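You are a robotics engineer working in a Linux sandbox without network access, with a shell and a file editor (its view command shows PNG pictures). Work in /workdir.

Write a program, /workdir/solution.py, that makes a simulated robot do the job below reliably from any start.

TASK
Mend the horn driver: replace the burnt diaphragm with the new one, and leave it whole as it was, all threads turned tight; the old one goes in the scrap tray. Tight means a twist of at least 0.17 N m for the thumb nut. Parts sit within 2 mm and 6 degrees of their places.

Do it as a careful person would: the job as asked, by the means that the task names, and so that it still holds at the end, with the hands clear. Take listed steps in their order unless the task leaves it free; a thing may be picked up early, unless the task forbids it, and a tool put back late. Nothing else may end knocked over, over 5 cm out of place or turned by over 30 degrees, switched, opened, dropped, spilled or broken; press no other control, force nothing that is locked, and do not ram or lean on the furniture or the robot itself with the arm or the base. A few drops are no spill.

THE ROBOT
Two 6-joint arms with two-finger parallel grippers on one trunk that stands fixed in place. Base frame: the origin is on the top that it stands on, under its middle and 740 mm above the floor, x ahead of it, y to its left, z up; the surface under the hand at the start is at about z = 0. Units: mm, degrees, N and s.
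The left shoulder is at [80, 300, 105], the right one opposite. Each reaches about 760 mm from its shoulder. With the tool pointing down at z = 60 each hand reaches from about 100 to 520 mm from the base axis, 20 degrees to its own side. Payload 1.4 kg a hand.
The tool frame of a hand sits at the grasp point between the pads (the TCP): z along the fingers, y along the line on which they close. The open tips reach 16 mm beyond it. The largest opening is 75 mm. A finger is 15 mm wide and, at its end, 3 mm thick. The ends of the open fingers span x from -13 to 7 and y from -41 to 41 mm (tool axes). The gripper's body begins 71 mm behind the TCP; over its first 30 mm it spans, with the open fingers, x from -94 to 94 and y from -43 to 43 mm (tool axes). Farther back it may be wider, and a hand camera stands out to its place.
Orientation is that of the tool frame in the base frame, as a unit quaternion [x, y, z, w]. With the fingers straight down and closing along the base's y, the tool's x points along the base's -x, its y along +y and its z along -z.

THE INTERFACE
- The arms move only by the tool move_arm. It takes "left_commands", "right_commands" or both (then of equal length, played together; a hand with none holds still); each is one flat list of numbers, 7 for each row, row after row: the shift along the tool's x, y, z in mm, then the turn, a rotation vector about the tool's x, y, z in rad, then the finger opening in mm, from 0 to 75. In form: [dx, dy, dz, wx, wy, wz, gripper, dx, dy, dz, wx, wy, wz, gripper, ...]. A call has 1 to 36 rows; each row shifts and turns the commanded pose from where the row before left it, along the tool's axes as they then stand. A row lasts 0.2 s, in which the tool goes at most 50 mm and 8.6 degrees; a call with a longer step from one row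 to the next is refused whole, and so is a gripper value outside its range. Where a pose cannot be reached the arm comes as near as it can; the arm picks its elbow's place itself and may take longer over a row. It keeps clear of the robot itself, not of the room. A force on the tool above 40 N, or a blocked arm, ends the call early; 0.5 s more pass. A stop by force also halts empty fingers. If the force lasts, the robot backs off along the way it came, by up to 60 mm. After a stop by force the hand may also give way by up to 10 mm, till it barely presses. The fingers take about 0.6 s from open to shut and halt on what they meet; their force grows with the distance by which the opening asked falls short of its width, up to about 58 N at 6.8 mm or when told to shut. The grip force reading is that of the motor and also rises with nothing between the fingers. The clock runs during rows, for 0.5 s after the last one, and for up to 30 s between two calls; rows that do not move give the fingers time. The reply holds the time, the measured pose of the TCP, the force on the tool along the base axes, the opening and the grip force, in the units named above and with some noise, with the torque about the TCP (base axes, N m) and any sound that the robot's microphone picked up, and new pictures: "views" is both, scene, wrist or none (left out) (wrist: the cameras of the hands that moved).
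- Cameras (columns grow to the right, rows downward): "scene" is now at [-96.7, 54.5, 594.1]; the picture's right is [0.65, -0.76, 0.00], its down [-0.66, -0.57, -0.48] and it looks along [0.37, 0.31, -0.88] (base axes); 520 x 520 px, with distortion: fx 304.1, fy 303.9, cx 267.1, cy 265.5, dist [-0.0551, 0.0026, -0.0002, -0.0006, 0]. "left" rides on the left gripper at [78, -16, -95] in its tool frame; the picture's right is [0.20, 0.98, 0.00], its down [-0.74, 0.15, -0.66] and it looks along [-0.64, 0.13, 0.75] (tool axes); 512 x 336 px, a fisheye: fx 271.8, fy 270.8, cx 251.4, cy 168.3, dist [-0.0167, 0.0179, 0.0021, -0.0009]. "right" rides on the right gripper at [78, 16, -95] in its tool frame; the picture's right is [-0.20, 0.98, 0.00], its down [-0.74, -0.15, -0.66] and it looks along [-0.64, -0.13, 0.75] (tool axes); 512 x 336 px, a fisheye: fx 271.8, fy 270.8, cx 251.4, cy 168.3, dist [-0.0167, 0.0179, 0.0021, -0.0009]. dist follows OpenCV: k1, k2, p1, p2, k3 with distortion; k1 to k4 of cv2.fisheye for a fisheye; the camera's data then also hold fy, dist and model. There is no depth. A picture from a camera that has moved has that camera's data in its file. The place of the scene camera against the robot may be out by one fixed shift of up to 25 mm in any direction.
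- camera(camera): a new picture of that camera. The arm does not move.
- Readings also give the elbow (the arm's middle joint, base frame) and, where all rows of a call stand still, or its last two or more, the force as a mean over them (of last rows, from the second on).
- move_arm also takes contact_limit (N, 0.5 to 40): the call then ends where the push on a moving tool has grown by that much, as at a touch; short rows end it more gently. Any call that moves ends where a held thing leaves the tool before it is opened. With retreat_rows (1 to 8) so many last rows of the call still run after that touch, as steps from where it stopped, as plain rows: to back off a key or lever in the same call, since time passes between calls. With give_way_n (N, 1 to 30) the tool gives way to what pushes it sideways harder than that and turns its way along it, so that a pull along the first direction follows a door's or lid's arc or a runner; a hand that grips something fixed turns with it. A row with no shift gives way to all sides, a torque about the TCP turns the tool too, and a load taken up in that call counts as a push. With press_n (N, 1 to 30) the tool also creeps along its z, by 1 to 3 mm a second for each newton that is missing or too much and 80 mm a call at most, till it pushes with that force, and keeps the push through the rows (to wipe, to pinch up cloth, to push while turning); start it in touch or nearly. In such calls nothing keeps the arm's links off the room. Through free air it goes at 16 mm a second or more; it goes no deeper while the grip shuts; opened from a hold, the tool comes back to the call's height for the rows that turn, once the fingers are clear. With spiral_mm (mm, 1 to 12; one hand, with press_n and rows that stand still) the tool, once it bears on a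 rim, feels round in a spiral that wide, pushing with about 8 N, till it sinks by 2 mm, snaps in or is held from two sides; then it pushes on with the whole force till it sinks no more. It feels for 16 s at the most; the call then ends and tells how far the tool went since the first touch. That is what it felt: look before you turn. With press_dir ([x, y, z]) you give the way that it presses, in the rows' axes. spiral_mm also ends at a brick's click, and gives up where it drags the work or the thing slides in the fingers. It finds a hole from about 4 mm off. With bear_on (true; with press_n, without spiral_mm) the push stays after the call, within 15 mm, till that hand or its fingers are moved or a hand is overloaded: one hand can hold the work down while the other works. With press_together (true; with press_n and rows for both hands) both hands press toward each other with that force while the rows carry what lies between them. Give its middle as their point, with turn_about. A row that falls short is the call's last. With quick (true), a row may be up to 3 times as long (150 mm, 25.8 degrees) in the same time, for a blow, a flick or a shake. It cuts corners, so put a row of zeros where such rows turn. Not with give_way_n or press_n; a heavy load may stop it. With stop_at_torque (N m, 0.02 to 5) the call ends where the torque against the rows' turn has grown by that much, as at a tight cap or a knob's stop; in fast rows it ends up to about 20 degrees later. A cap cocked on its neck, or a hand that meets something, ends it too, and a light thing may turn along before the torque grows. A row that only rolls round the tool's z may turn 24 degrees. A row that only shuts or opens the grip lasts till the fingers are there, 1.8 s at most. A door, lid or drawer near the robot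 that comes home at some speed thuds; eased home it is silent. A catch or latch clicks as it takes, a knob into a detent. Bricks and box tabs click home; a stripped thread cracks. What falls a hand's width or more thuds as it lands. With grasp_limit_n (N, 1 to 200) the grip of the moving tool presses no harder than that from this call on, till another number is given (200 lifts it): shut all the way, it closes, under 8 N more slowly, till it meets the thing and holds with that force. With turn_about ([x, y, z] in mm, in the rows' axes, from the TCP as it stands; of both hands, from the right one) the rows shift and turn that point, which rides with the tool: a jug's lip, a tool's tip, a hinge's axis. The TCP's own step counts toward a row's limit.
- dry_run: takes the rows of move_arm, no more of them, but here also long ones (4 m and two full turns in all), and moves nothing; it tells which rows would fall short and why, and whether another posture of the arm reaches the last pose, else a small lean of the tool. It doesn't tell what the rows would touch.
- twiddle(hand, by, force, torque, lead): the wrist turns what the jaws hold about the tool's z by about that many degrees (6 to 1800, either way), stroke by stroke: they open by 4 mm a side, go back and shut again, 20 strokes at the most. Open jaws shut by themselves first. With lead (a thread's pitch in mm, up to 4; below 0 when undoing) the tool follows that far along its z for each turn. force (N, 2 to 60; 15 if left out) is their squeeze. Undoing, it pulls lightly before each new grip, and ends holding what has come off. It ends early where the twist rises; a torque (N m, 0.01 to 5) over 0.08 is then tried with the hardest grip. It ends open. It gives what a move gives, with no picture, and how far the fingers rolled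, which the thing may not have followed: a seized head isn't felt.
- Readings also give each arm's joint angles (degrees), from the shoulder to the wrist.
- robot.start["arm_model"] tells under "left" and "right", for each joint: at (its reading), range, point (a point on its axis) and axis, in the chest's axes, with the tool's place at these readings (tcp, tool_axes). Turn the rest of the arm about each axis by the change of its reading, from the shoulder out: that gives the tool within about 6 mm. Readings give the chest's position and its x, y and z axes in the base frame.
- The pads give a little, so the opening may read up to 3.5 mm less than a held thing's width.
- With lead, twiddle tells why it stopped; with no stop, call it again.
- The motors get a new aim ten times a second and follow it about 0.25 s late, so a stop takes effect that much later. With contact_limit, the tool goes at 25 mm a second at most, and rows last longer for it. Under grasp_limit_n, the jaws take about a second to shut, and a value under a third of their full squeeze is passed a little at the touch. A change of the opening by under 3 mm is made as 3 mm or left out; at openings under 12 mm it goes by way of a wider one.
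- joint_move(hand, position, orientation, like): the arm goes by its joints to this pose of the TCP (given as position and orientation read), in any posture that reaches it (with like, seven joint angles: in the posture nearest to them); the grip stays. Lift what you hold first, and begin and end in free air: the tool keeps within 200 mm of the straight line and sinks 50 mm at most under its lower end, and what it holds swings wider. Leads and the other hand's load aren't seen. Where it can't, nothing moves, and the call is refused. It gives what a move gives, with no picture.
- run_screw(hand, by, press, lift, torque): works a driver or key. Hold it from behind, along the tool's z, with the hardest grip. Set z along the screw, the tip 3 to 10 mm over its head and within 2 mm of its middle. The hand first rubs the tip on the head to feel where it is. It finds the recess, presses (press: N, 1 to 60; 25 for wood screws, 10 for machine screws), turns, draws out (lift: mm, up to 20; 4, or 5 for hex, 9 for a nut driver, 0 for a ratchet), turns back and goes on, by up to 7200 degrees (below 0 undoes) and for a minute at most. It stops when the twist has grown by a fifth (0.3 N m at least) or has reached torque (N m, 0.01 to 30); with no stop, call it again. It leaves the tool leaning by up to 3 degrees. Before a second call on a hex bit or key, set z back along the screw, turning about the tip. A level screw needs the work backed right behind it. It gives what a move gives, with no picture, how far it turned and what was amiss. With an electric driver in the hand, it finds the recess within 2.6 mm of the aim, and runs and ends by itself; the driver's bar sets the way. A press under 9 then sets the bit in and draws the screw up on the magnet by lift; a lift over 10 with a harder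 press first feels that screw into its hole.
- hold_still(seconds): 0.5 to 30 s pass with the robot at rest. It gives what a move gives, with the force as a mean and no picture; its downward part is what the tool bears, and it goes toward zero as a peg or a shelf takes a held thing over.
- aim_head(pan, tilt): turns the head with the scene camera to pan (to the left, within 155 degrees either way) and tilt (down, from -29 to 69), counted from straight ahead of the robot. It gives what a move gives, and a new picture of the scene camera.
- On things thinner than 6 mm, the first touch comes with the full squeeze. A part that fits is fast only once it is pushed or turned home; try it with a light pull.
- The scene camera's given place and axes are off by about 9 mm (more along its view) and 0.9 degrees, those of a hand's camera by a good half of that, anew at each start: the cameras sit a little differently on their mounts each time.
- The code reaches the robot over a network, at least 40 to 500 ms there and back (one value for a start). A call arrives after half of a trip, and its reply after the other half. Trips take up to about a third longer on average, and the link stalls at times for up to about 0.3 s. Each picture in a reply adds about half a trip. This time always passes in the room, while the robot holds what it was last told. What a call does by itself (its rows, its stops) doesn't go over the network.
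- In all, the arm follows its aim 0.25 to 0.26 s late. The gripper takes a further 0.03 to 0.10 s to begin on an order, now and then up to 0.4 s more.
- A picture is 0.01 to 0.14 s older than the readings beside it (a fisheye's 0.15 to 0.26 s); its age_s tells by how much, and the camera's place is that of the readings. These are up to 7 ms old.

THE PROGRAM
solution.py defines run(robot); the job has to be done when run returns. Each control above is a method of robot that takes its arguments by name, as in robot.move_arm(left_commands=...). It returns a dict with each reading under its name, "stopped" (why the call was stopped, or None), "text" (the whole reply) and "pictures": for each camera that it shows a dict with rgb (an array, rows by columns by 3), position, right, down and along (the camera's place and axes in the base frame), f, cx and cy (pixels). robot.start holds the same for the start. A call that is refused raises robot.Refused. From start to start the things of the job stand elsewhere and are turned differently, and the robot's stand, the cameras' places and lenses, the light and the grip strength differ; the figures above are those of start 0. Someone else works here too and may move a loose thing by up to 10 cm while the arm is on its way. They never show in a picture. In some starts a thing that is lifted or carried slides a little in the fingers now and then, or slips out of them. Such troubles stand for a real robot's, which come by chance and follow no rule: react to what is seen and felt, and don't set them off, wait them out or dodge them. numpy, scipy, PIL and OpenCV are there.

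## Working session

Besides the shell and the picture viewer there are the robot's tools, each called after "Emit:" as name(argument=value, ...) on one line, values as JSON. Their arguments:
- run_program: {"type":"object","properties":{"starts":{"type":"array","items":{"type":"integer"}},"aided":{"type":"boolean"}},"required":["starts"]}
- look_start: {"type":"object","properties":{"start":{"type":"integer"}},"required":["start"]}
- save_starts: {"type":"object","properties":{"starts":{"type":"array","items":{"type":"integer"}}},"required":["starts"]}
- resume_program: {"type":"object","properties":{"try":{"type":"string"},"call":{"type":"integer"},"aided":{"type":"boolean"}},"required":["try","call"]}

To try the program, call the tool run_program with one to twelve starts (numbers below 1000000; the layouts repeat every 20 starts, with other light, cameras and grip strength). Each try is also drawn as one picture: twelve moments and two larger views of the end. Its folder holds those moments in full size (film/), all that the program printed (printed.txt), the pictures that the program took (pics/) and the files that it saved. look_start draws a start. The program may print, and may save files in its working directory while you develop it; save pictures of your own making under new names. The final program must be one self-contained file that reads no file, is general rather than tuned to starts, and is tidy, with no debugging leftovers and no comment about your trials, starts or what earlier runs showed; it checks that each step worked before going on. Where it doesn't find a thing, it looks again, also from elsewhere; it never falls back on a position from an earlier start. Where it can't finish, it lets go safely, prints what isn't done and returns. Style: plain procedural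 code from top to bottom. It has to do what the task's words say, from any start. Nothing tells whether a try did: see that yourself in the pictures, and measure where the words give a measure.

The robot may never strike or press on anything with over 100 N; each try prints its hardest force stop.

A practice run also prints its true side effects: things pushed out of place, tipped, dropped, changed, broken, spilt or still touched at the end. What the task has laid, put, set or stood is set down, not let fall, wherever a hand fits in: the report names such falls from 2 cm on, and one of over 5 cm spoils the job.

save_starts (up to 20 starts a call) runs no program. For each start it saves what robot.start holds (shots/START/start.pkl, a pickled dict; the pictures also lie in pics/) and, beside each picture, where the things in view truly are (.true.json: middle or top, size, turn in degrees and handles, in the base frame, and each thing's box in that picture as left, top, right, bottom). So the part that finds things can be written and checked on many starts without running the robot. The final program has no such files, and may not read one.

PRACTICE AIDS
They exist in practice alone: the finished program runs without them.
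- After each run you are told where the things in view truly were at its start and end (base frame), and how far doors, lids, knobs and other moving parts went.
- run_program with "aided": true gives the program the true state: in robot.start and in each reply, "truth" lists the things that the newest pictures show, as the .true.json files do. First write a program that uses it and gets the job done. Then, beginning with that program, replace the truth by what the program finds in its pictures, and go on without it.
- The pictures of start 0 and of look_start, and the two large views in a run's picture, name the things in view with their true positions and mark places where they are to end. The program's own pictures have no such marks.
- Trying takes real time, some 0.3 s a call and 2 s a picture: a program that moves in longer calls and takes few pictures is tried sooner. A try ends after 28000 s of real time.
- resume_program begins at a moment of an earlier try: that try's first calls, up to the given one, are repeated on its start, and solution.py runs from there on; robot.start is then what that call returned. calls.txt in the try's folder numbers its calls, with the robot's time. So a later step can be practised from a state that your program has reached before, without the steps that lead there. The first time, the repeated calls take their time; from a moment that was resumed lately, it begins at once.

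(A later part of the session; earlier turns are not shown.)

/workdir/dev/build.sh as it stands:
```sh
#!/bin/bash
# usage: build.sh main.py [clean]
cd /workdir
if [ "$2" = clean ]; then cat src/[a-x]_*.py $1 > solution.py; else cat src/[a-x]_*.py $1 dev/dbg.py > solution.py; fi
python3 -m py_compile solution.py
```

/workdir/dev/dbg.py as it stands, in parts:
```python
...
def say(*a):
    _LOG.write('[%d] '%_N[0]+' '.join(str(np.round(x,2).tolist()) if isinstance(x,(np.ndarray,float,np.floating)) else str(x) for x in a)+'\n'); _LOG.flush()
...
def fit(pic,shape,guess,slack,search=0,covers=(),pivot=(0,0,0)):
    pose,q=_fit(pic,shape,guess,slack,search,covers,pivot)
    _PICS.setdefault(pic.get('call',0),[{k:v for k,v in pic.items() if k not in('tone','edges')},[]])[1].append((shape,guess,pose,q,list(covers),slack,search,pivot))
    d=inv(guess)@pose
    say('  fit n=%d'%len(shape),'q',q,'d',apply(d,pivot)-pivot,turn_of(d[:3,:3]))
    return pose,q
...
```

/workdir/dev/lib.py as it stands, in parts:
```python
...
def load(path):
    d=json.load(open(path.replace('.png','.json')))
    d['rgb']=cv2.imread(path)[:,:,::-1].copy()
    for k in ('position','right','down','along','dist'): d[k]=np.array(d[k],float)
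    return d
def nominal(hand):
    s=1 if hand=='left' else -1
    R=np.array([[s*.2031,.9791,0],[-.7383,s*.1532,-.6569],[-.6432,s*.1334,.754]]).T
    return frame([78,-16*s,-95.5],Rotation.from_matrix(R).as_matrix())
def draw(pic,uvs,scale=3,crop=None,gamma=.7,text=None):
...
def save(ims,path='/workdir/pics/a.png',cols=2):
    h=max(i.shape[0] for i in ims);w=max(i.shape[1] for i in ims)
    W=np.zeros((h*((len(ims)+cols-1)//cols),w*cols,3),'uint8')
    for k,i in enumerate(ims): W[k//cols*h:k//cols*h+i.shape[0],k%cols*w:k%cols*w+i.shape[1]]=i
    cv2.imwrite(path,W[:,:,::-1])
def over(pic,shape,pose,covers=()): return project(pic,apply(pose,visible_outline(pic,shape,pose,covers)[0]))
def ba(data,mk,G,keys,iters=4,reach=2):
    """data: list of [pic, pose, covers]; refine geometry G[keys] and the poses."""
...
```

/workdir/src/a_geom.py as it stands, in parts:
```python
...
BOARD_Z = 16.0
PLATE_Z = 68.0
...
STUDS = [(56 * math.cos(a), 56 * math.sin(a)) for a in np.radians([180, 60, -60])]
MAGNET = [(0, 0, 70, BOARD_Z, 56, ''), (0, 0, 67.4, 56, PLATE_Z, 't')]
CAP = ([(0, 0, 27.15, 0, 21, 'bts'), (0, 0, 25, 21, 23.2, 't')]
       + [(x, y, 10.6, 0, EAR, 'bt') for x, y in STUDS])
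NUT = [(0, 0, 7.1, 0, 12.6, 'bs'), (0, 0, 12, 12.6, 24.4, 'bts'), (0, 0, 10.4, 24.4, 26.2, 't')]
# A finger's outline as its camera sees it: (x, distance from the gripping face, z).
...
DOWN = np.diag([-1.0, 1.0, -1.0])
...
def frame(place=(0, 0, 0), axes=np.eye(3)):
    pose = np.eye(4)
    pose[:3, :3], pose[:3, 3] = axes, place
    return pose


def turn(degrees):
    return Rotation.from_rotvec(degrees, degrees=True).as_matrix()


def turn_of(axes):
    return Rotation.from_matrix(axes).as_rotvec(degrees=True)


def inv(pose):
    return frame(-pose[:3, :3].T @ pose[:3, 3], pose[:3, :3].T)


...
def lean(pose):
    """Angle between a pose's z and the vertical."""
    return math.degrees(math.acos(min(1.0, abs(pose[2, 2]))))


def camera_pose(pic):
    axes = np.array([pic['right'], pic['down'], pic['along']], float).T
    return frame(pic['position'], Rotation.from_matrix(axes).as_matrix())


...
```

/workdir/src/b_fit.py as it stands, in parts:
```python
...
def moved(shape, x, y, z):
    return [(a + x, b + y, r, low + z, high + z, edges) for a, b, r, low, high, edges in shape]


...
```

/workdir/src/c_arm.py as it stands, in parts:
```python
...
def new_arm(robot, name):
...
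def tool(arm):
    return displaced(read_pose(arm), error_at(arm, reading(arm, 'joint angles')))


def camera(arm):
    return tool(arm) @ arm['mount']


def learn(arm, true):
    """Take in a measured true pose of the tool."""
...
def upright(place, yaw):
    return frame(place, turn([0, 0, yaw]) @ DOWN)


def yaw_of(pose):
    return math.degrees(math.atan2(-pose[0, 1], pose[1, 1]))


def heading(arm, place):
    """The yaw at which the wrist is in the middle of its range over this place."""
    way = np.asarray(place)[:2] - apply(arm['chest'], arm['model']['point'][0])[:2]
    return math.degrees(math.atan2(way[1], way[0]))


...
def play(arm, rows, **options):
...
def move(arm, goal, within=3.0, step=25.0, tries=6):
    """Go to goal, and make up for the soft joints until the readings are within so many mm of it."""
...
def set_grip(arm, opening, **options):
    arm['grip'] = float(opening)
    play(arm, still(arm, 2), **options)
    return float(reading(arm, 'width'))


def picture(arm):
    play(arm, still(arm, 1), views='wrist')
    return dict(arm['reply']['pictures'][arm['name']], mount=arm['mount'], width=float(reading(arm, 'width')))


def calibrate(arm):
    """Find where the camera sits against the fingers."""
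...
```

View /workdir/pics/a.png

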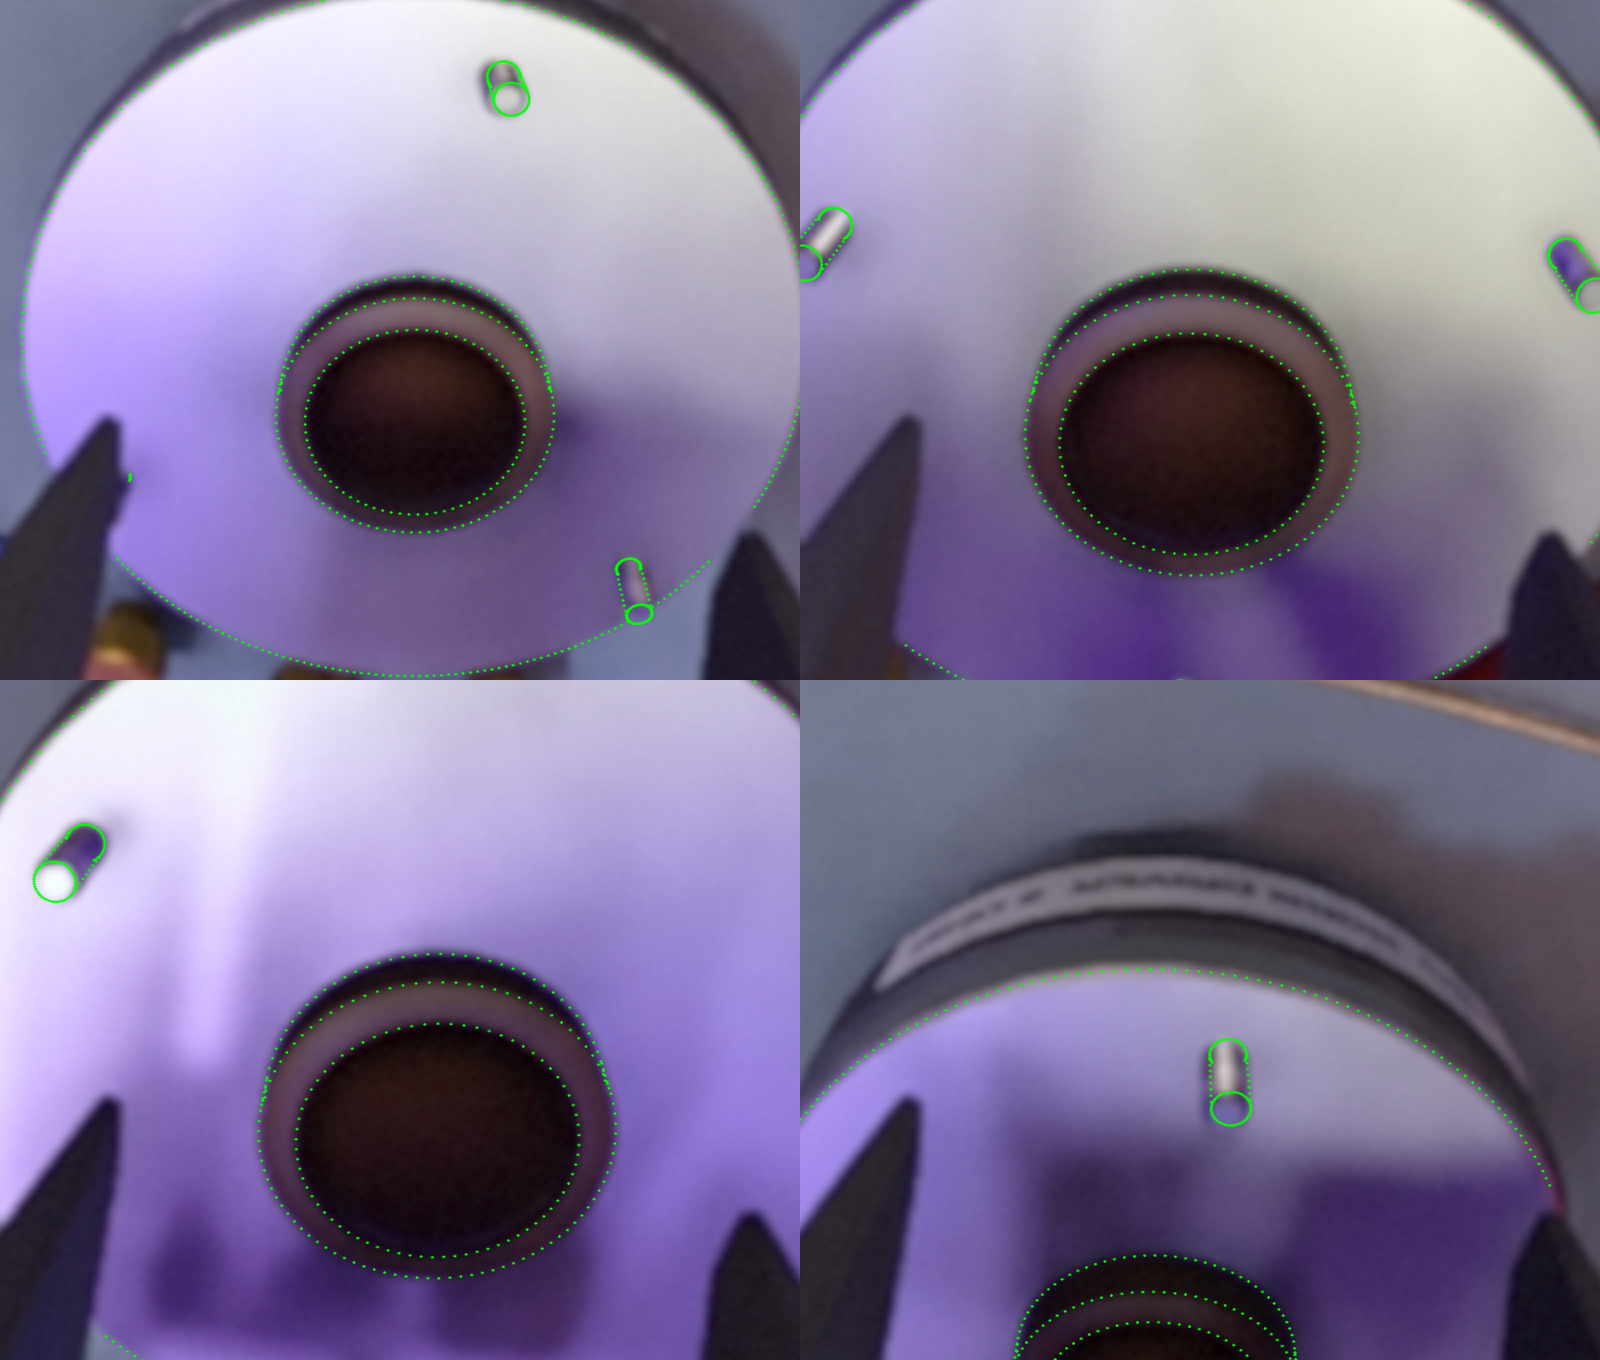

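```bash
cd /workdir; cat shots/4/pics/000_scene.true.json | head -c 2500; echo; sed -n 1,12p runs/008_start4/log.txt | cut -c1-400; ls runs/008_start4; tail -3 runs/008_start4/calls.txt
```

```text
{"time_s": 0.0, "things": [{"name": "new diaphragm", "centre": [287.0, 85.0, 27.0], "size": [45.0, 45.0, 22.0], "yaw": -7.0, "tilt": 0, "foot_top_z": [16.0, 38.0], "box": [360, 337, 380, 357]}, {"name": "driver back cap", "centre": [271.0, 305.0, 80.0], "size": [118.0, 106.0, 23.0], "yaw": -90.0, "tilt": 0, "foot_top_z": [68.0, 91.0], "box": [278, 269, 323, 304]}, {"name": "thumb nut", "centre": [229.0, 305.0, 86.0], "size": [24.0, 24.0, 26.0], "yaw": -90.0, "tilt": 0, "foot_top_z": [73.0, 99.0], "box": [278, 289, 289, 302]}, {"name": "thumb nut", "centre": [313.0, 257.0, 86.0], "size": [24.0, 24.0, 26.0], "yaw": -90.0, "tilt": 0, "foot_top_z": [73.0, 99.0], "box": [315, 280, 325, 292]}, {"name": "thumb nut", "centre": [313.0, 353.0, 86.0], "size": [24.0, 24.0, 26.0], "yaw": -90.0, "tilt": 0, "foot_top_z": [73.0, 99.0], "box": [285, 261, 294, 273]}, {"name": "scrap tray inside", "top": [255.0, 460.0, 20.0], "size": [92.0, 82.0], "yaw": -90.0}, {"name": "yellow patch lead", "centre": [370.0, -300.0, 3.0], "corners": [[395.0, -344.0, 2.0], [413.0, -231.0, 7.0], [327.0, -231.0, 7.0], [333.0, -340.0, 2.0]], "top_z": 7.0, "box": [511, 396, 547, 458]}, {"name": "horn driver magnet", "centre": [285.0, 305.0, 49.0], "size": [140.0, 140.0, 65.0], "yaw": -90.0, "tilt": 0, "foot_top_z": [16.0, 81.0], "box": [269, 268, 323, 320]}, {"name": "yellow patch plug", "centre": [413.0, -194.0, 7.0], "size": [14.0, 14.0, 78.0], "yaw": 0.0, "tilt": 90, "foot_top_z": [0.0, 14.0], "box": [484, 373, 524, 401]}, {"name": "driver board", "centre": [315.0, 210.0, 12.0], "size": [620.0, 260.0, 24.0], "yaw":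 -90.0, "tilt": 0, "foot_top_z": [0.0, 24.0], "box": [215, 247, 468, 450]}, {"name": "yellow patch plug", "centre": [327.0, -194.0, 7.0], "size": [14.0, 14.0, 78.0], "yaw": 0.0, "tilt": 90, "foot_top_z": [0.0, 14.0], "box": [474, 403, 516, 436]}, {"name": "blue patch plug", "centre": [288.0, -194.0, 7.0], "size": [14.0, 14.0, 78.0], "yaw": 0.0, "tilt": 90, "foot_top_z": [0.0, 14.0], "box": [468, 418, 512, 453]}, {"name": "blue patch lead", "centre": [245.0, -300.0, 3.0], "corners": [[277.0, -336.0, 2.0], [288.0, -231.0, 7.0], [202.0, -231.0, 7.0], [211.0, -338.0, 2.0]], "top_z": 7.0, "box": [494, 445, 543, 527]}, {"name": "driver leaflet", "centre": [579.0, 446.0, 133.0], "size": [420.0, 193.0, 265.0], "yaw": -90.0, "tilt": 0, "foot_top_z": [0.0, 265.0], "box": [274, 134, 405, 275]}, {"name": "scrap tray", "centre": [255.0, 460.0, 29.0], "size": [100.0, 90.0, 26.0], "yaw": -90.0, "t
[1]   . move l 2 [11.6, -0.9, -24.4]  t 1.0 [383.7, 295.1, 139.1] F [-0.2, -0.3, -0.4] M [-0.01, -0.01, 0.01] w 75.0 0.0 j [84.5, 0.5]  
[1]   truth ['driver  271,305,80 t0 y-90', 'new dia 287,85,27 t0 y-7', 'thumb n 229,305,86 t0 y-90', 'thumb n 313,257,86 t0 y-90', 'thumb n 313,353,86 t0 y-90']
[2]   . move l 5 [113.6, 10.8, 0.6]  t 2.6 [273.5, 303.3, 143.1] F [2.5, -0.8, 1.5] M [-0.03, 0.04, 0.02] w 75.0 0.1 j [79.0, 0.5]  
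[3]   . move l 2 [0.0, 0.0, 0.0]  t 3.6 [273.3, 303.3, 143.1] F [1.4, 0.0, 1.7] M [-0.03, 0.01, 0.03] w 75.0 0.2 j [79.0, 0.5]  
[4]   . move l 1 [0.0, 0.0, 0.0] {'views': 'wrist'} t 4.5 [273.3, 303.3, 143.1] F [1.8, -0.2, 1.5] M [-0.03, 0.02, 0.0] w 75.0 0.1 j [79.0, 0.5]  
[5]   . move l 2 [0.0, 0.0, 0.0]  t 5.8 [273.2, 303.3, 143.0] F [2.3, -0.4, 1.0] M [-0.04, -0.01, 0.0] w 44.9 0.1 j [79.0, 0.5]  
[6]   . move l 1 [0.0, 0.0, 0.0] {'views': 'wrist'} t 6.7 [273.2, 303.3, 143.0] F [1.8, -0.5, 0.4] M [-0.01, 0.02, 0.03] w 44.9 0.0 j [79.0, 0.5]  
[6] True [76.11, -18.71, -89.91]
[7]   . move l 1 [0.0, 0.0, 0.0] {'views': 'wrist'} t 7.6 [273.2, 303.3, 143.0] F [1.6, 0.1, 1.0] M [-0.02, -0.01, 0.06] w 44.9 0.1 j [79.0, 0.5]  
[7]   fit n=16 q 0.78 d [-2.52, 2.27, 0.93] [1.06, 1.36, -5.6]
[7] look [-10.38, -3.79, 141.91] [-0.8, -2.08, 0.02] 6.97 0.78 rest [0.05, -0.07, -0.19, -0.09, -0.1, 0.18]
[8]   . move l 2 [45.2, 5.0, 15.5]  t 9.4 [227.8, 307.7, 127.6] F [1.6, 0.2, 0.6] M [-0.04, -0.01, 0.02] w 37.0 0.0 j [78.3, -4.4]  
calls.txt
film
film.png
fits.pkl
log.txt
pics
printed.txt
solution.py
147 316.3 s move_arm
148 317.2 s move_arm
149 318.0 s move_arm
```

```bash
cd /workdir; python3 - <<'E'
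s=open('src/a_geom.py').read()
s=s.replace("MAGNET = [(0, 0, 70, BOARD_Z, 56, ''), (0, 0, 67.4, 56, PLATE_Z, 't')]\n",
"MAGNET = [(0, 0, 70, BOARD_Z, 56, ''), (0, 0, 67.4, 56, PLATE_Z, 't')]\nPINS = [(x, y, 2.4, PLATE_Z, 81.1, 'bts') for x, y in STUDS]\nDIAPHRAGM = [(0, 0, 17.5, 0, 7, ''), (0, 0, 22.35, 7.5, 15.5, 'bts'), (0, 0, 17.55, 15.5, 16.6, 't')]\n")
open('src/a_geom.py','w').write(s)
E
cat > dev/e3.py <<'E'

def look(arm,D,shape,search=0,covers=()):
    pic=picture(arm)
    pose,q=fit(pic,shape,inv(camera(arm))@D,[8,8,8,3,3,3] if search>20 else [3,3,3,1,1,1],search,covers,pivot=(0,0,80))
    if q>.45: learn(arm,D@inv(pose)@inv(arm['mount']))
    say('look',tool(arm)[:3,3]-D[:3,3],turn_of(tool(arm)[:3,:3]@DOWN@turn([0,0,-yaw_of(tool(arm))])),yaw_of(tool(arm)),q,'rest',arm['rest'])
    return pic
def run(robot):
    c=np.array([285.,305,0]);D=frame(c)
    arm=new_arm(robot,'left');arm['mount'][:3,3]=[76.11,-18.71,-89.91]
    say(calibrate(arm),arm['mount'][:3,3])
    old=MAGNET+PINS+moved(DIAPHRAGM,0,0,62)
    look(arm,D,old,45)
    arm['grip']=58.
    move(arm,upright(c+[0,0,110],0),2);look(arm,D,old,15)
    move(arm,upright(c+[0,0,88],0),1);look(arm,D,old,10)
    for j in range(6): play(arm,[[0,0,2,0,0,0,58]]);say('z',tool(arm)[:3,3]-c)
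    look(arm,D,old,10)
    move(arm,upright(c+[0,0,85],0),.7,tries=10)
    set_grip(arm,0,grasp_limit_n=8);look(arm,D,old,10)
    for j in range(4): play(arm,[[0,0,-3,0,0,0,0]]);say('z',tool(arm)[:3,3]-c)
    move(arm,upright(c+[0,0,125],0),4);picture(arm)
    t=c+[-30,155,0];y=heading(arm,t)
    move(arm,upright(t+[0,0,110],0),4);picture(arm)
    move(arm,upright(t+[0,0,52],0),2);picture(arm)
    for j in range(5): play(arm,[[0,0,3,0,0,0,0]]);say('z',tool(arm)[:3,3]-t)
    set_grip(arm,56);picture(arm)
    move(arm,upright(t+[0,0,120],0),6);picture(arm);arm['grip']=75.
    for z,a,d in ((135,0,[-15,0]),(110,50,[0,0]),(100,-60,[0,0]),(100,0,[45,0]),(100,0,[-30,0])):
        move(arm,upright(c+[*d,z],a),4);look(arm,D,MAGNET+PINS,15)
    n=np.array([287.,85,0])
    move(arm,upright(n+[0,0,110],0),4);picture(arm)
    for z,a,d in ((70,-40,[0,0]),(60,20,[0,0]),(55,-100,[0,0]),(45,-45,[-60,60]),(55,-40,[20,-20])):
        move(arm,upright(n+[*d,z],a),4);picture(arm)
E
dev/build.sh dev/e3.py
```

```text
(no output)
```

Emit:
resume_program(try="008_start4", call=149, aided=true)

```text
start 4: the program ran to its end; ended at 406 s after 76 calls; force stops 0; side effects: none; picture: runs/009_start4/film.png
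truly, at the start (base frame, mm): new diaphragm middle [287.0, 85.0, 27.0], turned -7.0 degrees; driver back cap middle [271.0, 305.0, 80.0], turned -90.0 degrees; thumb nut middle [229.0, 305.0, 86.0], turned -90.0 degrees; thumb nut middle [313.0, 257.0, 86.0], turned -90.0 degrees; thumb nut middle [313.0, 353.0, 86.0], turned -90.0 degrees; scrap tray inside top [255.0, 460.0, 20.0], turned -90.0 degrees; yellow patch lead middle [370.0, -300.0, 3.0]; horn driver magnet middle [285.0, 305.0, 49.0], turned -90.0 degrees; yellow patch plug middle [413.0, -194.0, 7.0], turned 0.0 degrees; driver board middle [315.0, 210.0, 12.0], turned -90.0 degrees; yellow patch plug middle [327.0, -194.0, 7.0], turned 0.0 degrees; blue patch plug middle [288.0, -194.0, 7.0], turned 0.0 degrees; blue patch lead middle [245.0, -300.0, 3.0]; driver leaflet middle [579.0, 446.0, 133.0], turned -90.0 degrees; scrap tray middle [255.0, 460.0, 29.0], turned -90.0 degrees; blue patch plug middle [202.0, -194.0, 7.0], turned 0.0 degrees
truly, at the end (base frame, mm): new diaphragm middle [287.0, 85.0, 27.0], turned -7.0 degrees; driver back cap middle [345.0, 167.0, 28.0], turned -89.0 degrees; thumb nut middle [399.0, 253.0, 29.0], turned -92.0 degrees; thumb nut middle [400.0, 304.0, 29.0], turned -84.0 degrees; burnt diaphragm middle [252.0, 458.0, 31.0], turned -90.0 degrees; scrap tray inside top [255.0, 460.0, 20.0], turned -90.0 degrees; yellow patch lead middle [370.0, -300.0, 3.0]; driver board middle [315.0, 210.0, 12.0], turned -90.0 degrees; yellow patch plug middle [413.0, -194.0, 7.0], turned 0.0 degrees; yellow patch plug middle [327.0, -194.0, 7.0], turned 0.0 degrees; blue patch plug middle [288.0, -194.0, 7.0], turned 0.0 degrees; blue patch lead middle [245.0, -300.0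, 3.0]; horn driver magnet middle [285.0, 305.0, 49.0], turned -90.0 degrees; blue patch plug middle [202.0, -194.0, 7.0], turned 0.0 degrees; scrap tray middle [255.0, 460.0, 29.0], turned -90.0 degrees
```

```bash
cd /workdir; cat runs/009_start4/log.txt | sed 's/M \[[^]]*\]//; s/j \[.*\]//' | cut -c1-170 | sed -n 8,105p; ls runs/009_start4/pics | tr '\n' ' '
```

```text
[5]   fit n=8 q 0.69 d [-1.52, 5.72, 1.93] [0.81, 0.97, 0.18]
[5] look [45.39, -3.9, 99.29] [-0.66, -0.17, 0.0] -5.0 0.69 rest [-0.05, -0.04, -0.17, -0.07, -0.11, -0.01]
[6]   . move l 2 [45.7, 0.9, -10.0]  t 324.1 [289.5, 306.5, 110.7] F [0.9, -0.4, 0.5]  w 58.0 0.1   
[7]   . move l 1 [5.8, 3.8, -0.4]  t 325.0 [283.1, 309.4, 110.9] F [1.6, 0.2, -0.2]  w 58.0 0.0   
[8]   . move l 1 [0.0, 0.0, 0.0] {'views': 'wrist'} t 325.8 [283.1, 309.3, 110.9] F [1.5, -1.0, 0.3]  w 58.0 0.0   
[8]   fit n=8 q 0.86 d [-1.49, -3.24, 0.28] [0.13, 0.23, -4.72]
[8] look [0.53, 2.31, 109.48] [-0.48, 0.13, -0.0] 5.11 0.86 rest [0.46, 1.6, -0.23, -0.11, -0.18, 2.42]
[9]   . move l 1 [-0.2, -2.4, 21.4]  t 326.8 [280.0, 308.5, 91.3] F [1.8, 0.3, 0.2]  w 58.0 0.2   
[10]   . move l 1 [-3.0, -1.2, 1.7]  t 327.6 [283.0, 307.4, 90.4] F [0.1, -0.2, 1.1]  w 58.0 0.0   
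[11]   . move l 1 [0.0, 0.0, 0.0] {'views': 'wrist'} t 328.4 [283.0, 307.4, 90.4] F [-0.5, 0.5, 0.3]  w 58.0 0.1   
[11]   fit n=8 q 0.88 d [1.32, -0.78, -0.54] [0.09, -0.26, -0.71]
[11] look [-1.1, 1.09, 89.47] [-0.07, -0.18, 0.0] 0.44 0.88 rest [-0.52, 1.57, 0.23, -0.13, 0.06, 2.11]
[12]   . move l 1 [0.0, 0.0, 2.0]  t 329.5 [283.3, 307.5, 89.2] F [0.2, 0.0, 1.3]  w 58.0 0.1   
[12] z [-0.8, 1.19, 88.28]
[13]   . move l 1 [0.0, 0.0, 2.0]  t 330.3 [282.7, 307.7, 87.8] F [0.0, -0.5, 1.7]  w 58.0 0.0   
[13] z [-1.41, 1.4, 86.87]
[14]   . move l 1 [0.0, 0.0, 2.0]  t 331.1 [283.1, 307.5, 85.9] F [0.4, 0.5, 0.1]  w 58.0 0.0   
[14] z [-1.0, 1.19, 84.98]
[15]   . move l 1 [0.0, 0.0, 2.0]  t 331.9 [283.1, 308.3, 84.2] F [0.1, 0.4, 1.0]  w 58.0 0.1   
[15] z [-1.0, 2.0, 83.28]
[16]   . move l 1 [0.0, 0.0, 2.0]  t 332.7 [283.4, 308.0, 83.9] F [-0.1, -0.6, 3.7]  w 58.0 0.0   
[16] z [-0.71, 1.69, 82.99]
[17]   . move l 1 [0.0, 0.0, 2.0]  t 333.6 [283.4, 308.2, 83.8] F [1.9, -0.1, 6.7]  w 58.0 0.2   
[17] z [-0.7, 1.9, 82.88]
[18]   . move l 1 [0.0, 0.0, 0.0] {'views': 'wrist'} t 334.4 [283.4, 308.2, 83.9] F [1.4, -1.3, 6.1]  w 58.0 0.2   
[18]   fit n=8 q 0.89 d [0.01, 0.61, -0.01] [0.08, 0.13, -0.06]
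[18] look [-0.71, 1.29, 82.99] [-0.04, -0.54, 0.0] 0.15 0.89 rest [-0.39, 0.73, 0.19, -0.16, -0.05, 1.63]
[19]   . move l 1 [-0.9, -1.1, -2.1]  t 335.4 [283.2, 307.9, 83.9] F [-1.0, -0.5, 3.8]  w 58.0 0.1   
[20]   . move l 1 [-1.0, -0.8, -2.1]  t 336.4 [283.6, 307.2, 84.3] F [-2.0, 0.8, 1.7]  w 58.0 0.1   
[21]   . move l 1 [-0.5, -0.2, -1.7]  t 337.2 [283.6, 307.1, 84.4] F [-1.7, -0.3, 0.7]  w 58.0 0.1   
[22]   . move l 1 [-0.5, -0.1, -1.6]  t 338.0 [283.7, 307.6, 84.5] F [-0.5, 0.1, 0.8]  w 58.0 0.0   
[23]   . move l 1 [-0.5, -0.6, -1.5]  t 338.9 [283.5, 307.5, 84.6] F [0.4, 0.1, -0.5]  w 58.0 0.0   
[24]   . move l 1 [-0.7, -0.5, -1.4]  t 339.7 [283.9, 306.5, 84.4] F [-0.2, 0.5, -0.9]  w 58.0 0.0   
[25]   . move l 1 [-0.2, 0.5, -1.5]  t 340.5 [284.4, 306.3, 84.9] F [0.4, 0.6, -0.9]  w 58.0 0.0   
[26]   . move l 1 [0.3, 0.6, -1.0]  t 341.4 [283.7, 306.6, 85.7] F [-0.2, -0.2, -0.9]  w 58.0 0.1   
[27]   . move l 2 [0.0, 0.0, 0.0] {'grasp_limit_n': 8} t 343.4 [284.2, 306.4, 86.6] F [0.1, 0.1, -0.4]  w 44.0 10.1   
[28]   . move l 1 [0.0, 0.0, 0.0] {'views': 'wrist'} t 344.2 [284.2, 306.4, 86.7] F [0.1, -0.3, -0.2]  w 44.0 10.3   
[28]   fit n=8 q 0.88 d [-0.45, -0.29, 0.42] [-0.37, -0.06, 0.17]
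[28] look [0.48, -0.3, 85.35] [0.22, -0.14, -0.0] -0.24 0.88 rest [0.06, 0.78, -0.19, 0.17, -0.01, 1.17]
[29]   . move l 1 [0.0, 0.0, -3.0]  t 345.3 [284.2, 306.2, 88.6] F [-0.1, 0.0, -1.4]  w 44.0 10.4   
[29]   truth ['burnt d 285,305,75 t0 y-90']
[29] z [0.46, -0.5, 87.25]
[30]   . move l 1 [0.0, 0.0, -3.0]  t 346.1 [284.2, 306.3, 91.2] F [0.0, -0.2, -1.8]  w 44.0 10.4   
[30]   truth ['burnt d 285,305,77 t0 y-90']
[30] z [0.46, -0.4, 89.84]
[31]   . move l 1 [0.0, 0.0, -3.0]  t 346.9 [283.9, 306.2, 93.5] F [-0.8, 0.3, -0.4]  w 44.0 11.4   
[31]   truth ['burnt d 285,305,80 t0 y-90']
[31] z [0.17, -0.49, 92.14]
[32]   . move l 1 [0.0, 0.0, -3.0]  t 347.8 [284.8, 306.2, 96.8] F [0.4, 0.7, -1.0]  w 44.0 10.4   
[32]   truth ['burnt d 286,305,83 t0 y-90']
[32] z [1.06, -0.51, 95.45]
[33]   . move l 2 [1.7, 0.8, -29.5]  t 348.8 [283.6, 307.4, 126.0] F [-2.4, 0.9, -1.7]  w 44.0 10.5   
[33]   truth ['burnt d 285,305,112 t0 y-90']
[34]   . move l 1 [0.0, 0.0, 0.0] {'views': 'wrist'} t 349.6 [283.8, 307.5, 126.3] F [-0.4, 0.0, -1.6]  w 44.0 10.4   
[34]   truth ['burnt d 285,305,113 t0 y-90']
[35]   . move l 7 [45.6, 147.7, 16.8]  t 351.7 [248.9, 454.1, 113.8] F [-1.4, -1.3, -0.1]  w 44.0 10.3   
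[35]   truth ['burnt d 250,454,100 t1 y-90']
[36]   . move l 1 [-2.0, 4.9, 2.2]  t 352.6 [251.1, 459.8, 112.5] F [-2.1, -0.8, 0.1]  w 44.0 10.0   
[36]   truth ['burnt d 252,459,98 t1 y-90']
[37]   . move l 1 [0.0, 0.0, 0.0] {'views': 'wrist'} t 353.4 [251.8, 460.4, 112.6] F [-1.8, -0.9, -1.2]  w 44.0 10.5   
[37]   truth ['burnt d 253,460,98 t1 y-90']
[38]   . move l 3 [-1.0, -1.4, 59.1]  t 354.7 [255.5, 462.5, 58.9] F [0.2, -0.7, 1.1]  w 44.0 10.5   
[38]   truth ['burnt d 256,463,45 t1 y-90']
[39]   . move l 1 [3.8, -4.1, 5.4]  t 355.5 [252.0, 458.9, 52.8] F [0.2, 0.1, 1.2]  w 44.0 10.5   
[39]   truth ['burnt d 252,459,39 t1 y-90']
[40]   . move l 1 [0.0, 0.0, 0.0] {'views': 'wrist'} t 356.4 [251.9, 458.8, 52.8] F [-0.2, 0.5, 0.8]  w 44.0 10.7   
[41]   . move l 1 [0.0, 0.0, 3.0]  t 357.2 [251.7, 458.2, 49.6] F [-0.1, 0.5, 0.9]  w 44.0 10.5   
[41]   truth ['burnt d 252,458,36 t1 y-90']
[41] z [0.4, -0.6, 48.1]
[42]   . move l 1 [0.0, 0.0, 3.0]  t 358.1 [251.7, 458.5, 47.1] F [0.5, 0.4, 0.8]  w 44.0 10.7   
[42]   truth ['burnt d 252,458,33 t1 y-90']
[42] z [0.41, -0.3, 45.6]
[43]   . move l 1 [0.0, 0.0, 3.0]  t 358.9 [251.6, 458.3, 45.2] F [1.1, 0.1, 3.3]  w 44.0 10.9   
[43]   truth ['burnt d 252,458,31 t1 y-90']
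[43] z [0.31, -0.5, 43.7]
[44]   . move l 1 [0.0, 0.0, 3.0]  t 359.7 [251.6, 458.4, 45.1] F [1.1, 0.8, 4.1]  w 44.0 10.7   
[44] z [0.31, -0.4, 43.6]
[45]   . move l 1 [0.0, 0.0, 3.0]  t 360.6 [251.4, 458.3, 44.4] F [1.1, 0.5, 7.8]  w 44.1 10.5   
[45]   truth ['burnt d 252,458,31 t0 y-90']
[45] z [0.11, -0.5, 42.9]
[46]   . move l 2 [0.0, 0.0, 0.0]  t 361.8 [252.3, 459.4, 39.8] F [-0.4, 0.6, 1.0]  w 56.1 0.0   
[47]   . move l 1 [0.0, 0.0, 0.0] {'views': 'wrist'} t 362.6 [252.3, 459.4, 39.8] F [1.1, 0.1, 1.2]  w 56.1 0.1   
[48]   . move l 4 [2.8, -0.8, -81.7]  t 364.1 [249.2, 456.3, 111.2] F [-0.3, -0.6, -1.1]  w 56.1 0.1   
[49]   . move l 1 [-1.4, 2.5, -10.4]  t 364.9 [251.9, 459.2, 121.3] F [0.1, -0.3, -0.9]  w 56.1 0.1   
[50]   . move l 1 [0.0, 0.0, 0.0] {'views': 'wrist'} t 365.8 [251.9, 459.2, 121.3] F [0.4, -0.2, -1.7]  w 56.1 0.1   
[51]   . move l 7 [-30.0, -150.5, -16.3]  t 367.9 [269.6, 308.0, 137.7] F [-1.3, 0.6, -0.3]  w 75.0 0.2   
[52]   . move l 1 [0.0, 0.0, 0.0] {'views': 'wrist'} t 368.7 [269.7, 307.3, 137.6] F [-1.4, -0.2, -0.7]  w 75.0 0.1   
[52]   fit n=5 q 0.85 d [-0.59, 0.5, -0.09] [-0.65, 0.07, -0.53]
[52] look [-13.48, -0.47, 136.35] [0.53, -0.19, -0.0] 0.51 0.85 rest [0.47, -0.37, -0.09, 0.68, -0.09, 1.41]
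[53]   . move l 8 [-9.6, -4.1, 26.7]  t 371.1 [279.9, 305.0, 114.3] F [1.0, 0.2, 1.2]  w 75.0 0.1   
[54]   . move l 1 [0.0, 0.0, 0.0] {'views': 'wrist'} t 371.9 [279.8, 305.1, 114.3] F [0.2, 0.0, 0.7]  w 75.0 0.1   
[54]   fit n=5 q 0.81 d [0.89, -1.43, -0.15] [0.69, 0.02, -0.03]
[54] look [-1.19, 0.6, 113.75] [0.05, -0.42, 0.0] 49.75 0.81 rest [-0.49, 1.17, 0.02, -0.01, -0.06, 1.25]
[55]   . move l 16 [-9.0, 0.3, 13.0]  t 376.0 [288.5, 307.1, 99.8] F [1.8, -0.3, 1.0]  w 75.0 0.0   
[56]   . move l 1 [0.0, 0.0, 0.0] {'views': 'wrist'} t 376.8 [288.4, 306.8, 99.7] F [1.4, 0.5, 0.8]  w 75.0 0.1   
[56]   fit n=5 q 0.79 d [0.5, 1.07, 0.35] [0.11, -0.05, -0.08]
[56] look [0.19, 1.09, 98.17] [-0.21, 0.58, -0.0] -58.8 0.79 rest [-0.64, -0.0, -0.28, -0.09, -0.01, 1.16]
[57]   . move l 9 [-29.8, 25.3, -2.7]  t 379.4 [328.1, 306.5, 101.5] F [-2.7, 0.4, -1.2]  w 75.0 0.2   
184_left.json 184_left.png 186_left.json 186_left.png 188_left.json 188_left.png 190_left.json 190_left.png 193_left.json 193_left.png 196_left.json 196_left.png 203_left.json 203_left.png 214_left.json 214_left.png 220_left.json 220_left.png 223_left.json 223_left.png 226_left.json 226_left.png 234_left.json 234_left.png 237_left.json 237_left.png 239_left.json 239_left.png 241_left.json 241_left.png 243_left.json 243_left.png 246_left.json 246_left.png 249_left.json 249_left.png 252_left.json 252_left.png 255_left.json 255_left.png 258_left.json 258_left.png 261_left.json 261_left.png 263_left.json 263_left.png 265_left.json 265_left.png 
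```

```bash
cd /workdir; cat > dev/crop.py <<'E'
exec(open('/workdir/dev/lib.py').read())
# crop.py run id,id scale crop cols   (id = number of picture file, with optional :cam)
a=sys.argv[1:];sc=float(a[2]) if len(a)>2 else 1.5
crop=[int(v) for v in a[3].split(',')] if len(a)>3 and a[3]!='-' else None
ims=[]
for c in a[1].split(','):
    f=sorted(glob.glob(f'/workdir/runs/{a[0]}/pics/{c.zfill(3)}*.png'))[0]
    ims.append(draw(load(f),[],sc,crop,text=os.path.basename(f)))
save(ims,cols=int(a[4]) if len(a)>4 else 2)
E
python3 dev/crop.py 009_start4 214,220,223,241,243,246 2.5 150,0,370,220 3; cp pics/a.png pics/b.png; python3 dev/crop.py 009_start4 252,255,258,261,263,265 2.5 150,0,370,220 3
```

```text
(no output)
```

View /workdir/pics/b.png

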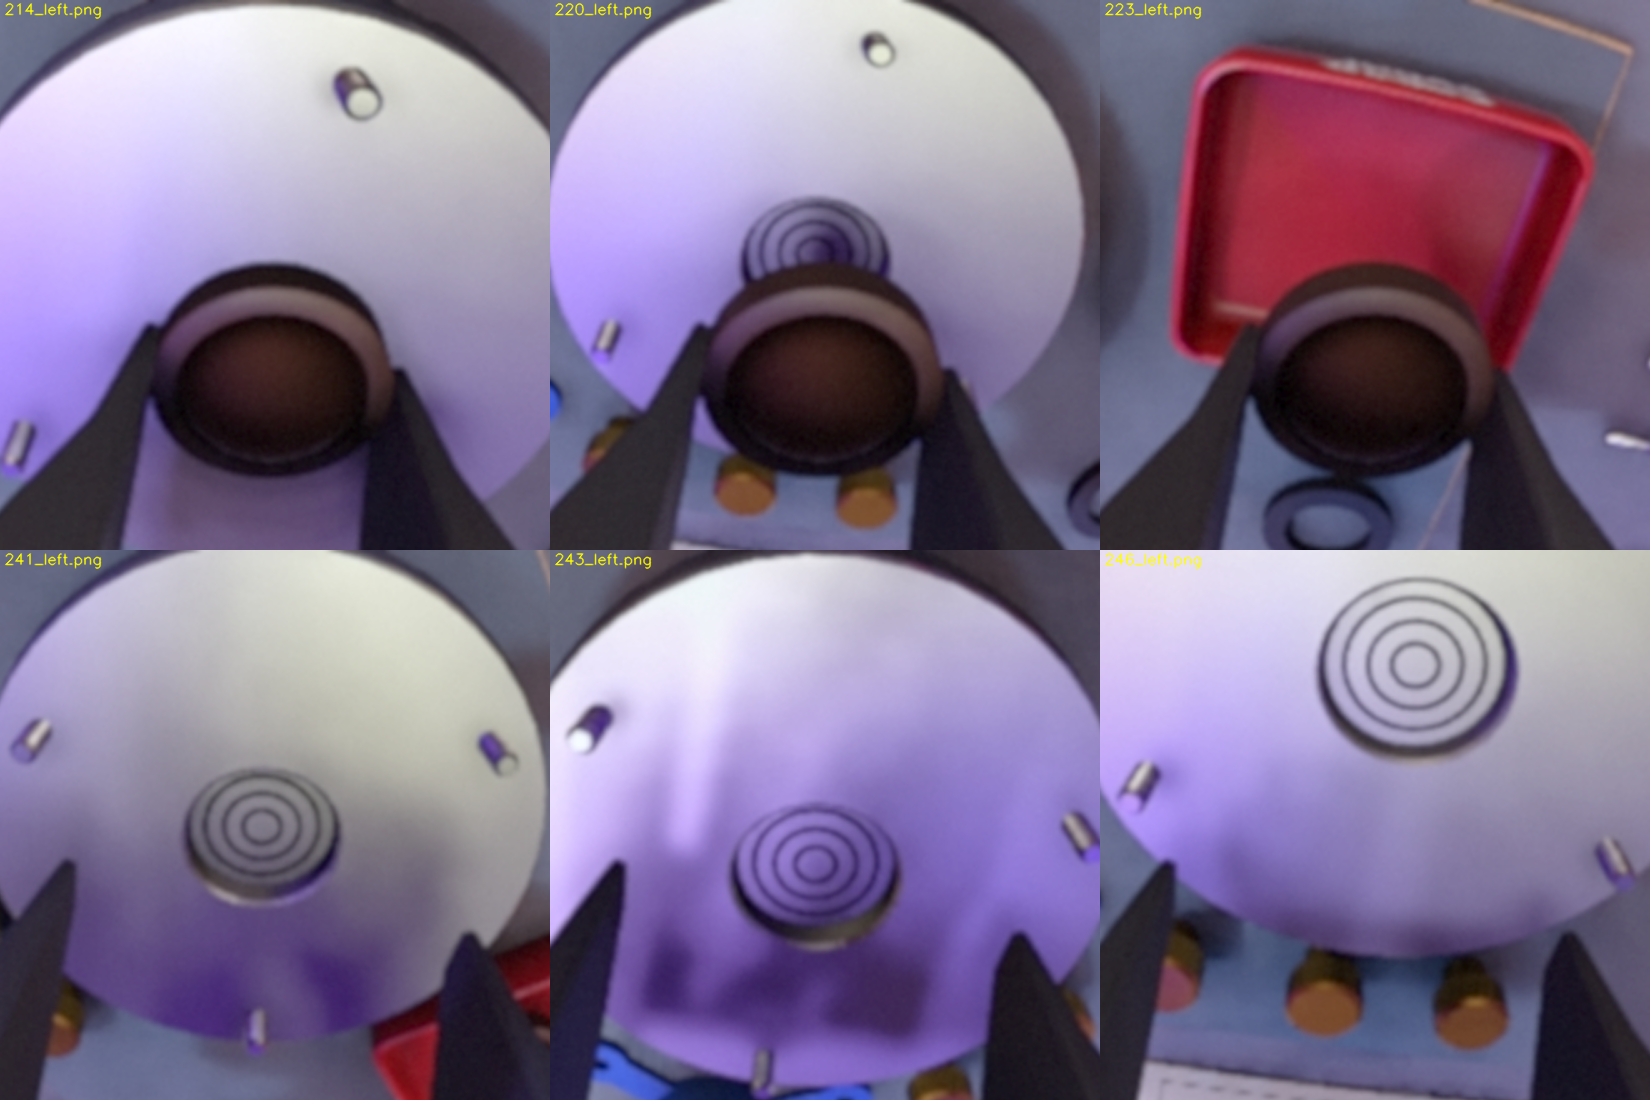

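View /workdir/pics/a.png

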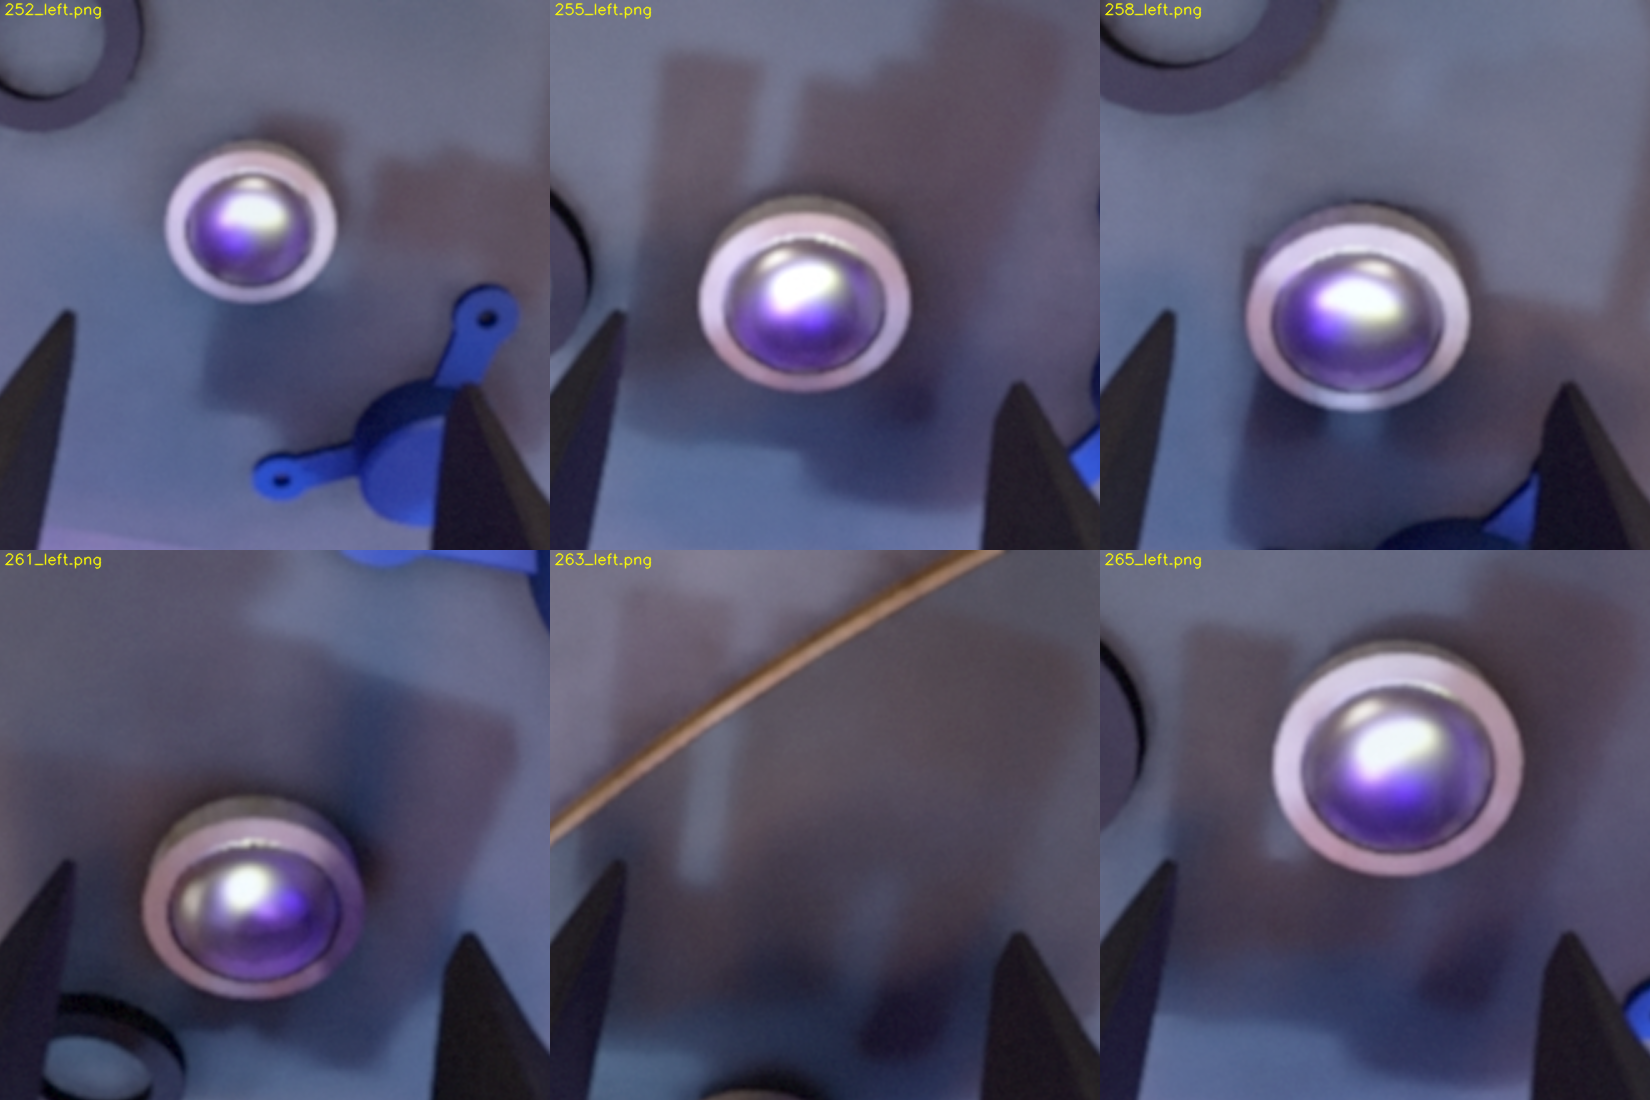

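```bash
cd /workdir; cat > dev/t6.py <<'E'
exec(open('/workdir/dev/lib.py').read())
F=pickle.load(open('/workdir/runs/009_start4/fits.pkl','rb'))
data=[[F[c][0],F[c][1][0][2],[]] for c in sorted(F) if c>50]
def mk(G):
    return MAGNET+PINS+[(0,0,G['r'],67,68,'t')]
G=dict(r=17.5)
ba(data,mk,G,list(G),iters=2,reach=3)
ba(data,mk,G,list(G),iters=2,reach=1.5)
ims=[draw(p,[(over(p,mk(G),P),(0,255,0))],5,(190,0,330,170)) for p,P,_ in data[1:4]]
M=F[5][0]['mount'];N=nominal('left')
def lp(n):
    p=load(f'/workdir/runs/009_start4/pics/{n}_left.png');p['mount']=M;p['width']=75
    return p,camera_pose(p)@inv(N)@M
data=[]
for n in (252,255,258,261,265):
    p,C=lp(n);P,q=fit(p,DIAPHRAGM,inv(C)@frame([287,85,16]),[8,8,8,3,3,.1],30,pivot=(0,0,15));print(q,(C@P)[:3,3],lean(C@P));data.append([p,P,[]])
def mk2(G): return [(0,0,G['r'],G['z0'],15.5,'bts'),(0,0,G['r2'],15,G['z2'],'t')]
G=dict(r=22.35,z0=7.5,r2=17.5,z2=16.6)
ba(data,mk2,G,['z0','r2','z2'],iters=2,reach=2)
p,C=lp(263);ims.append(draw(p,[],5,(190,200,330,336)))
p,C=lp(252);P,q=fit(p,CAP,inv(C)@frame([359,167,16]),[8,8,8,3,3,3],30,pivot=(0,0,15));print(q,(C@P)[:3,3])
ims.append(draw(p,[(over(p,CAP+[(x,y,3.5,4,5,'t') for x,y in STUDS],P),(0,255,0))],5,(230,100,370,230)))
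ring=[(0,0,26,16,24,'bts'),(0,0,17,23,24,'t')]
P,q=fit(p,ring,inv(C)@frame([245,25,0]),[8,8,8,1,1,.1],40,pivot=(0,0,20));print(q,(C@P)[:3,3])
ims.append(draw(p,[(over(p,ring,P),(0,255,0))],5,(100,0,240,130)))
save(ims,cols=3)
E
python3 dev/t6.py
```

```text
{'r': 17.64} 0.323
{'r': 17.82} 0.314
{'r': 17.95} 0.271
{'r': 18.02} 0.265
0.8036529680365296 [283.81552766  88.88252841  20.39782219] 0.8377217675264116
0.8767123287671232 [287.11380733  89.43427154  21.13139284] 1.5980831926253176
0.8807339449541285 [283.90026834  87.73122522  19.84681008] 1.1553782524249168
0.9360730593607306 [291.65177888  86.42982423  21.02359214] 1.5604687809719502
0.8604651162790697 [290.74178433  91.71241356  21.07265826] 1.1357530752774352
{'z0': 6.62, 'r2': 17.13, 'z2': 16.57} 0.145
{'z0': 6.62, 'r2': 17.11, 'z2': 16.59} 0.131
0.8181818181818182 [364.77909308 163.14084815  18.28094237]
0.753731343283582 [235.87214949  30.35670421   6.96337267]
```

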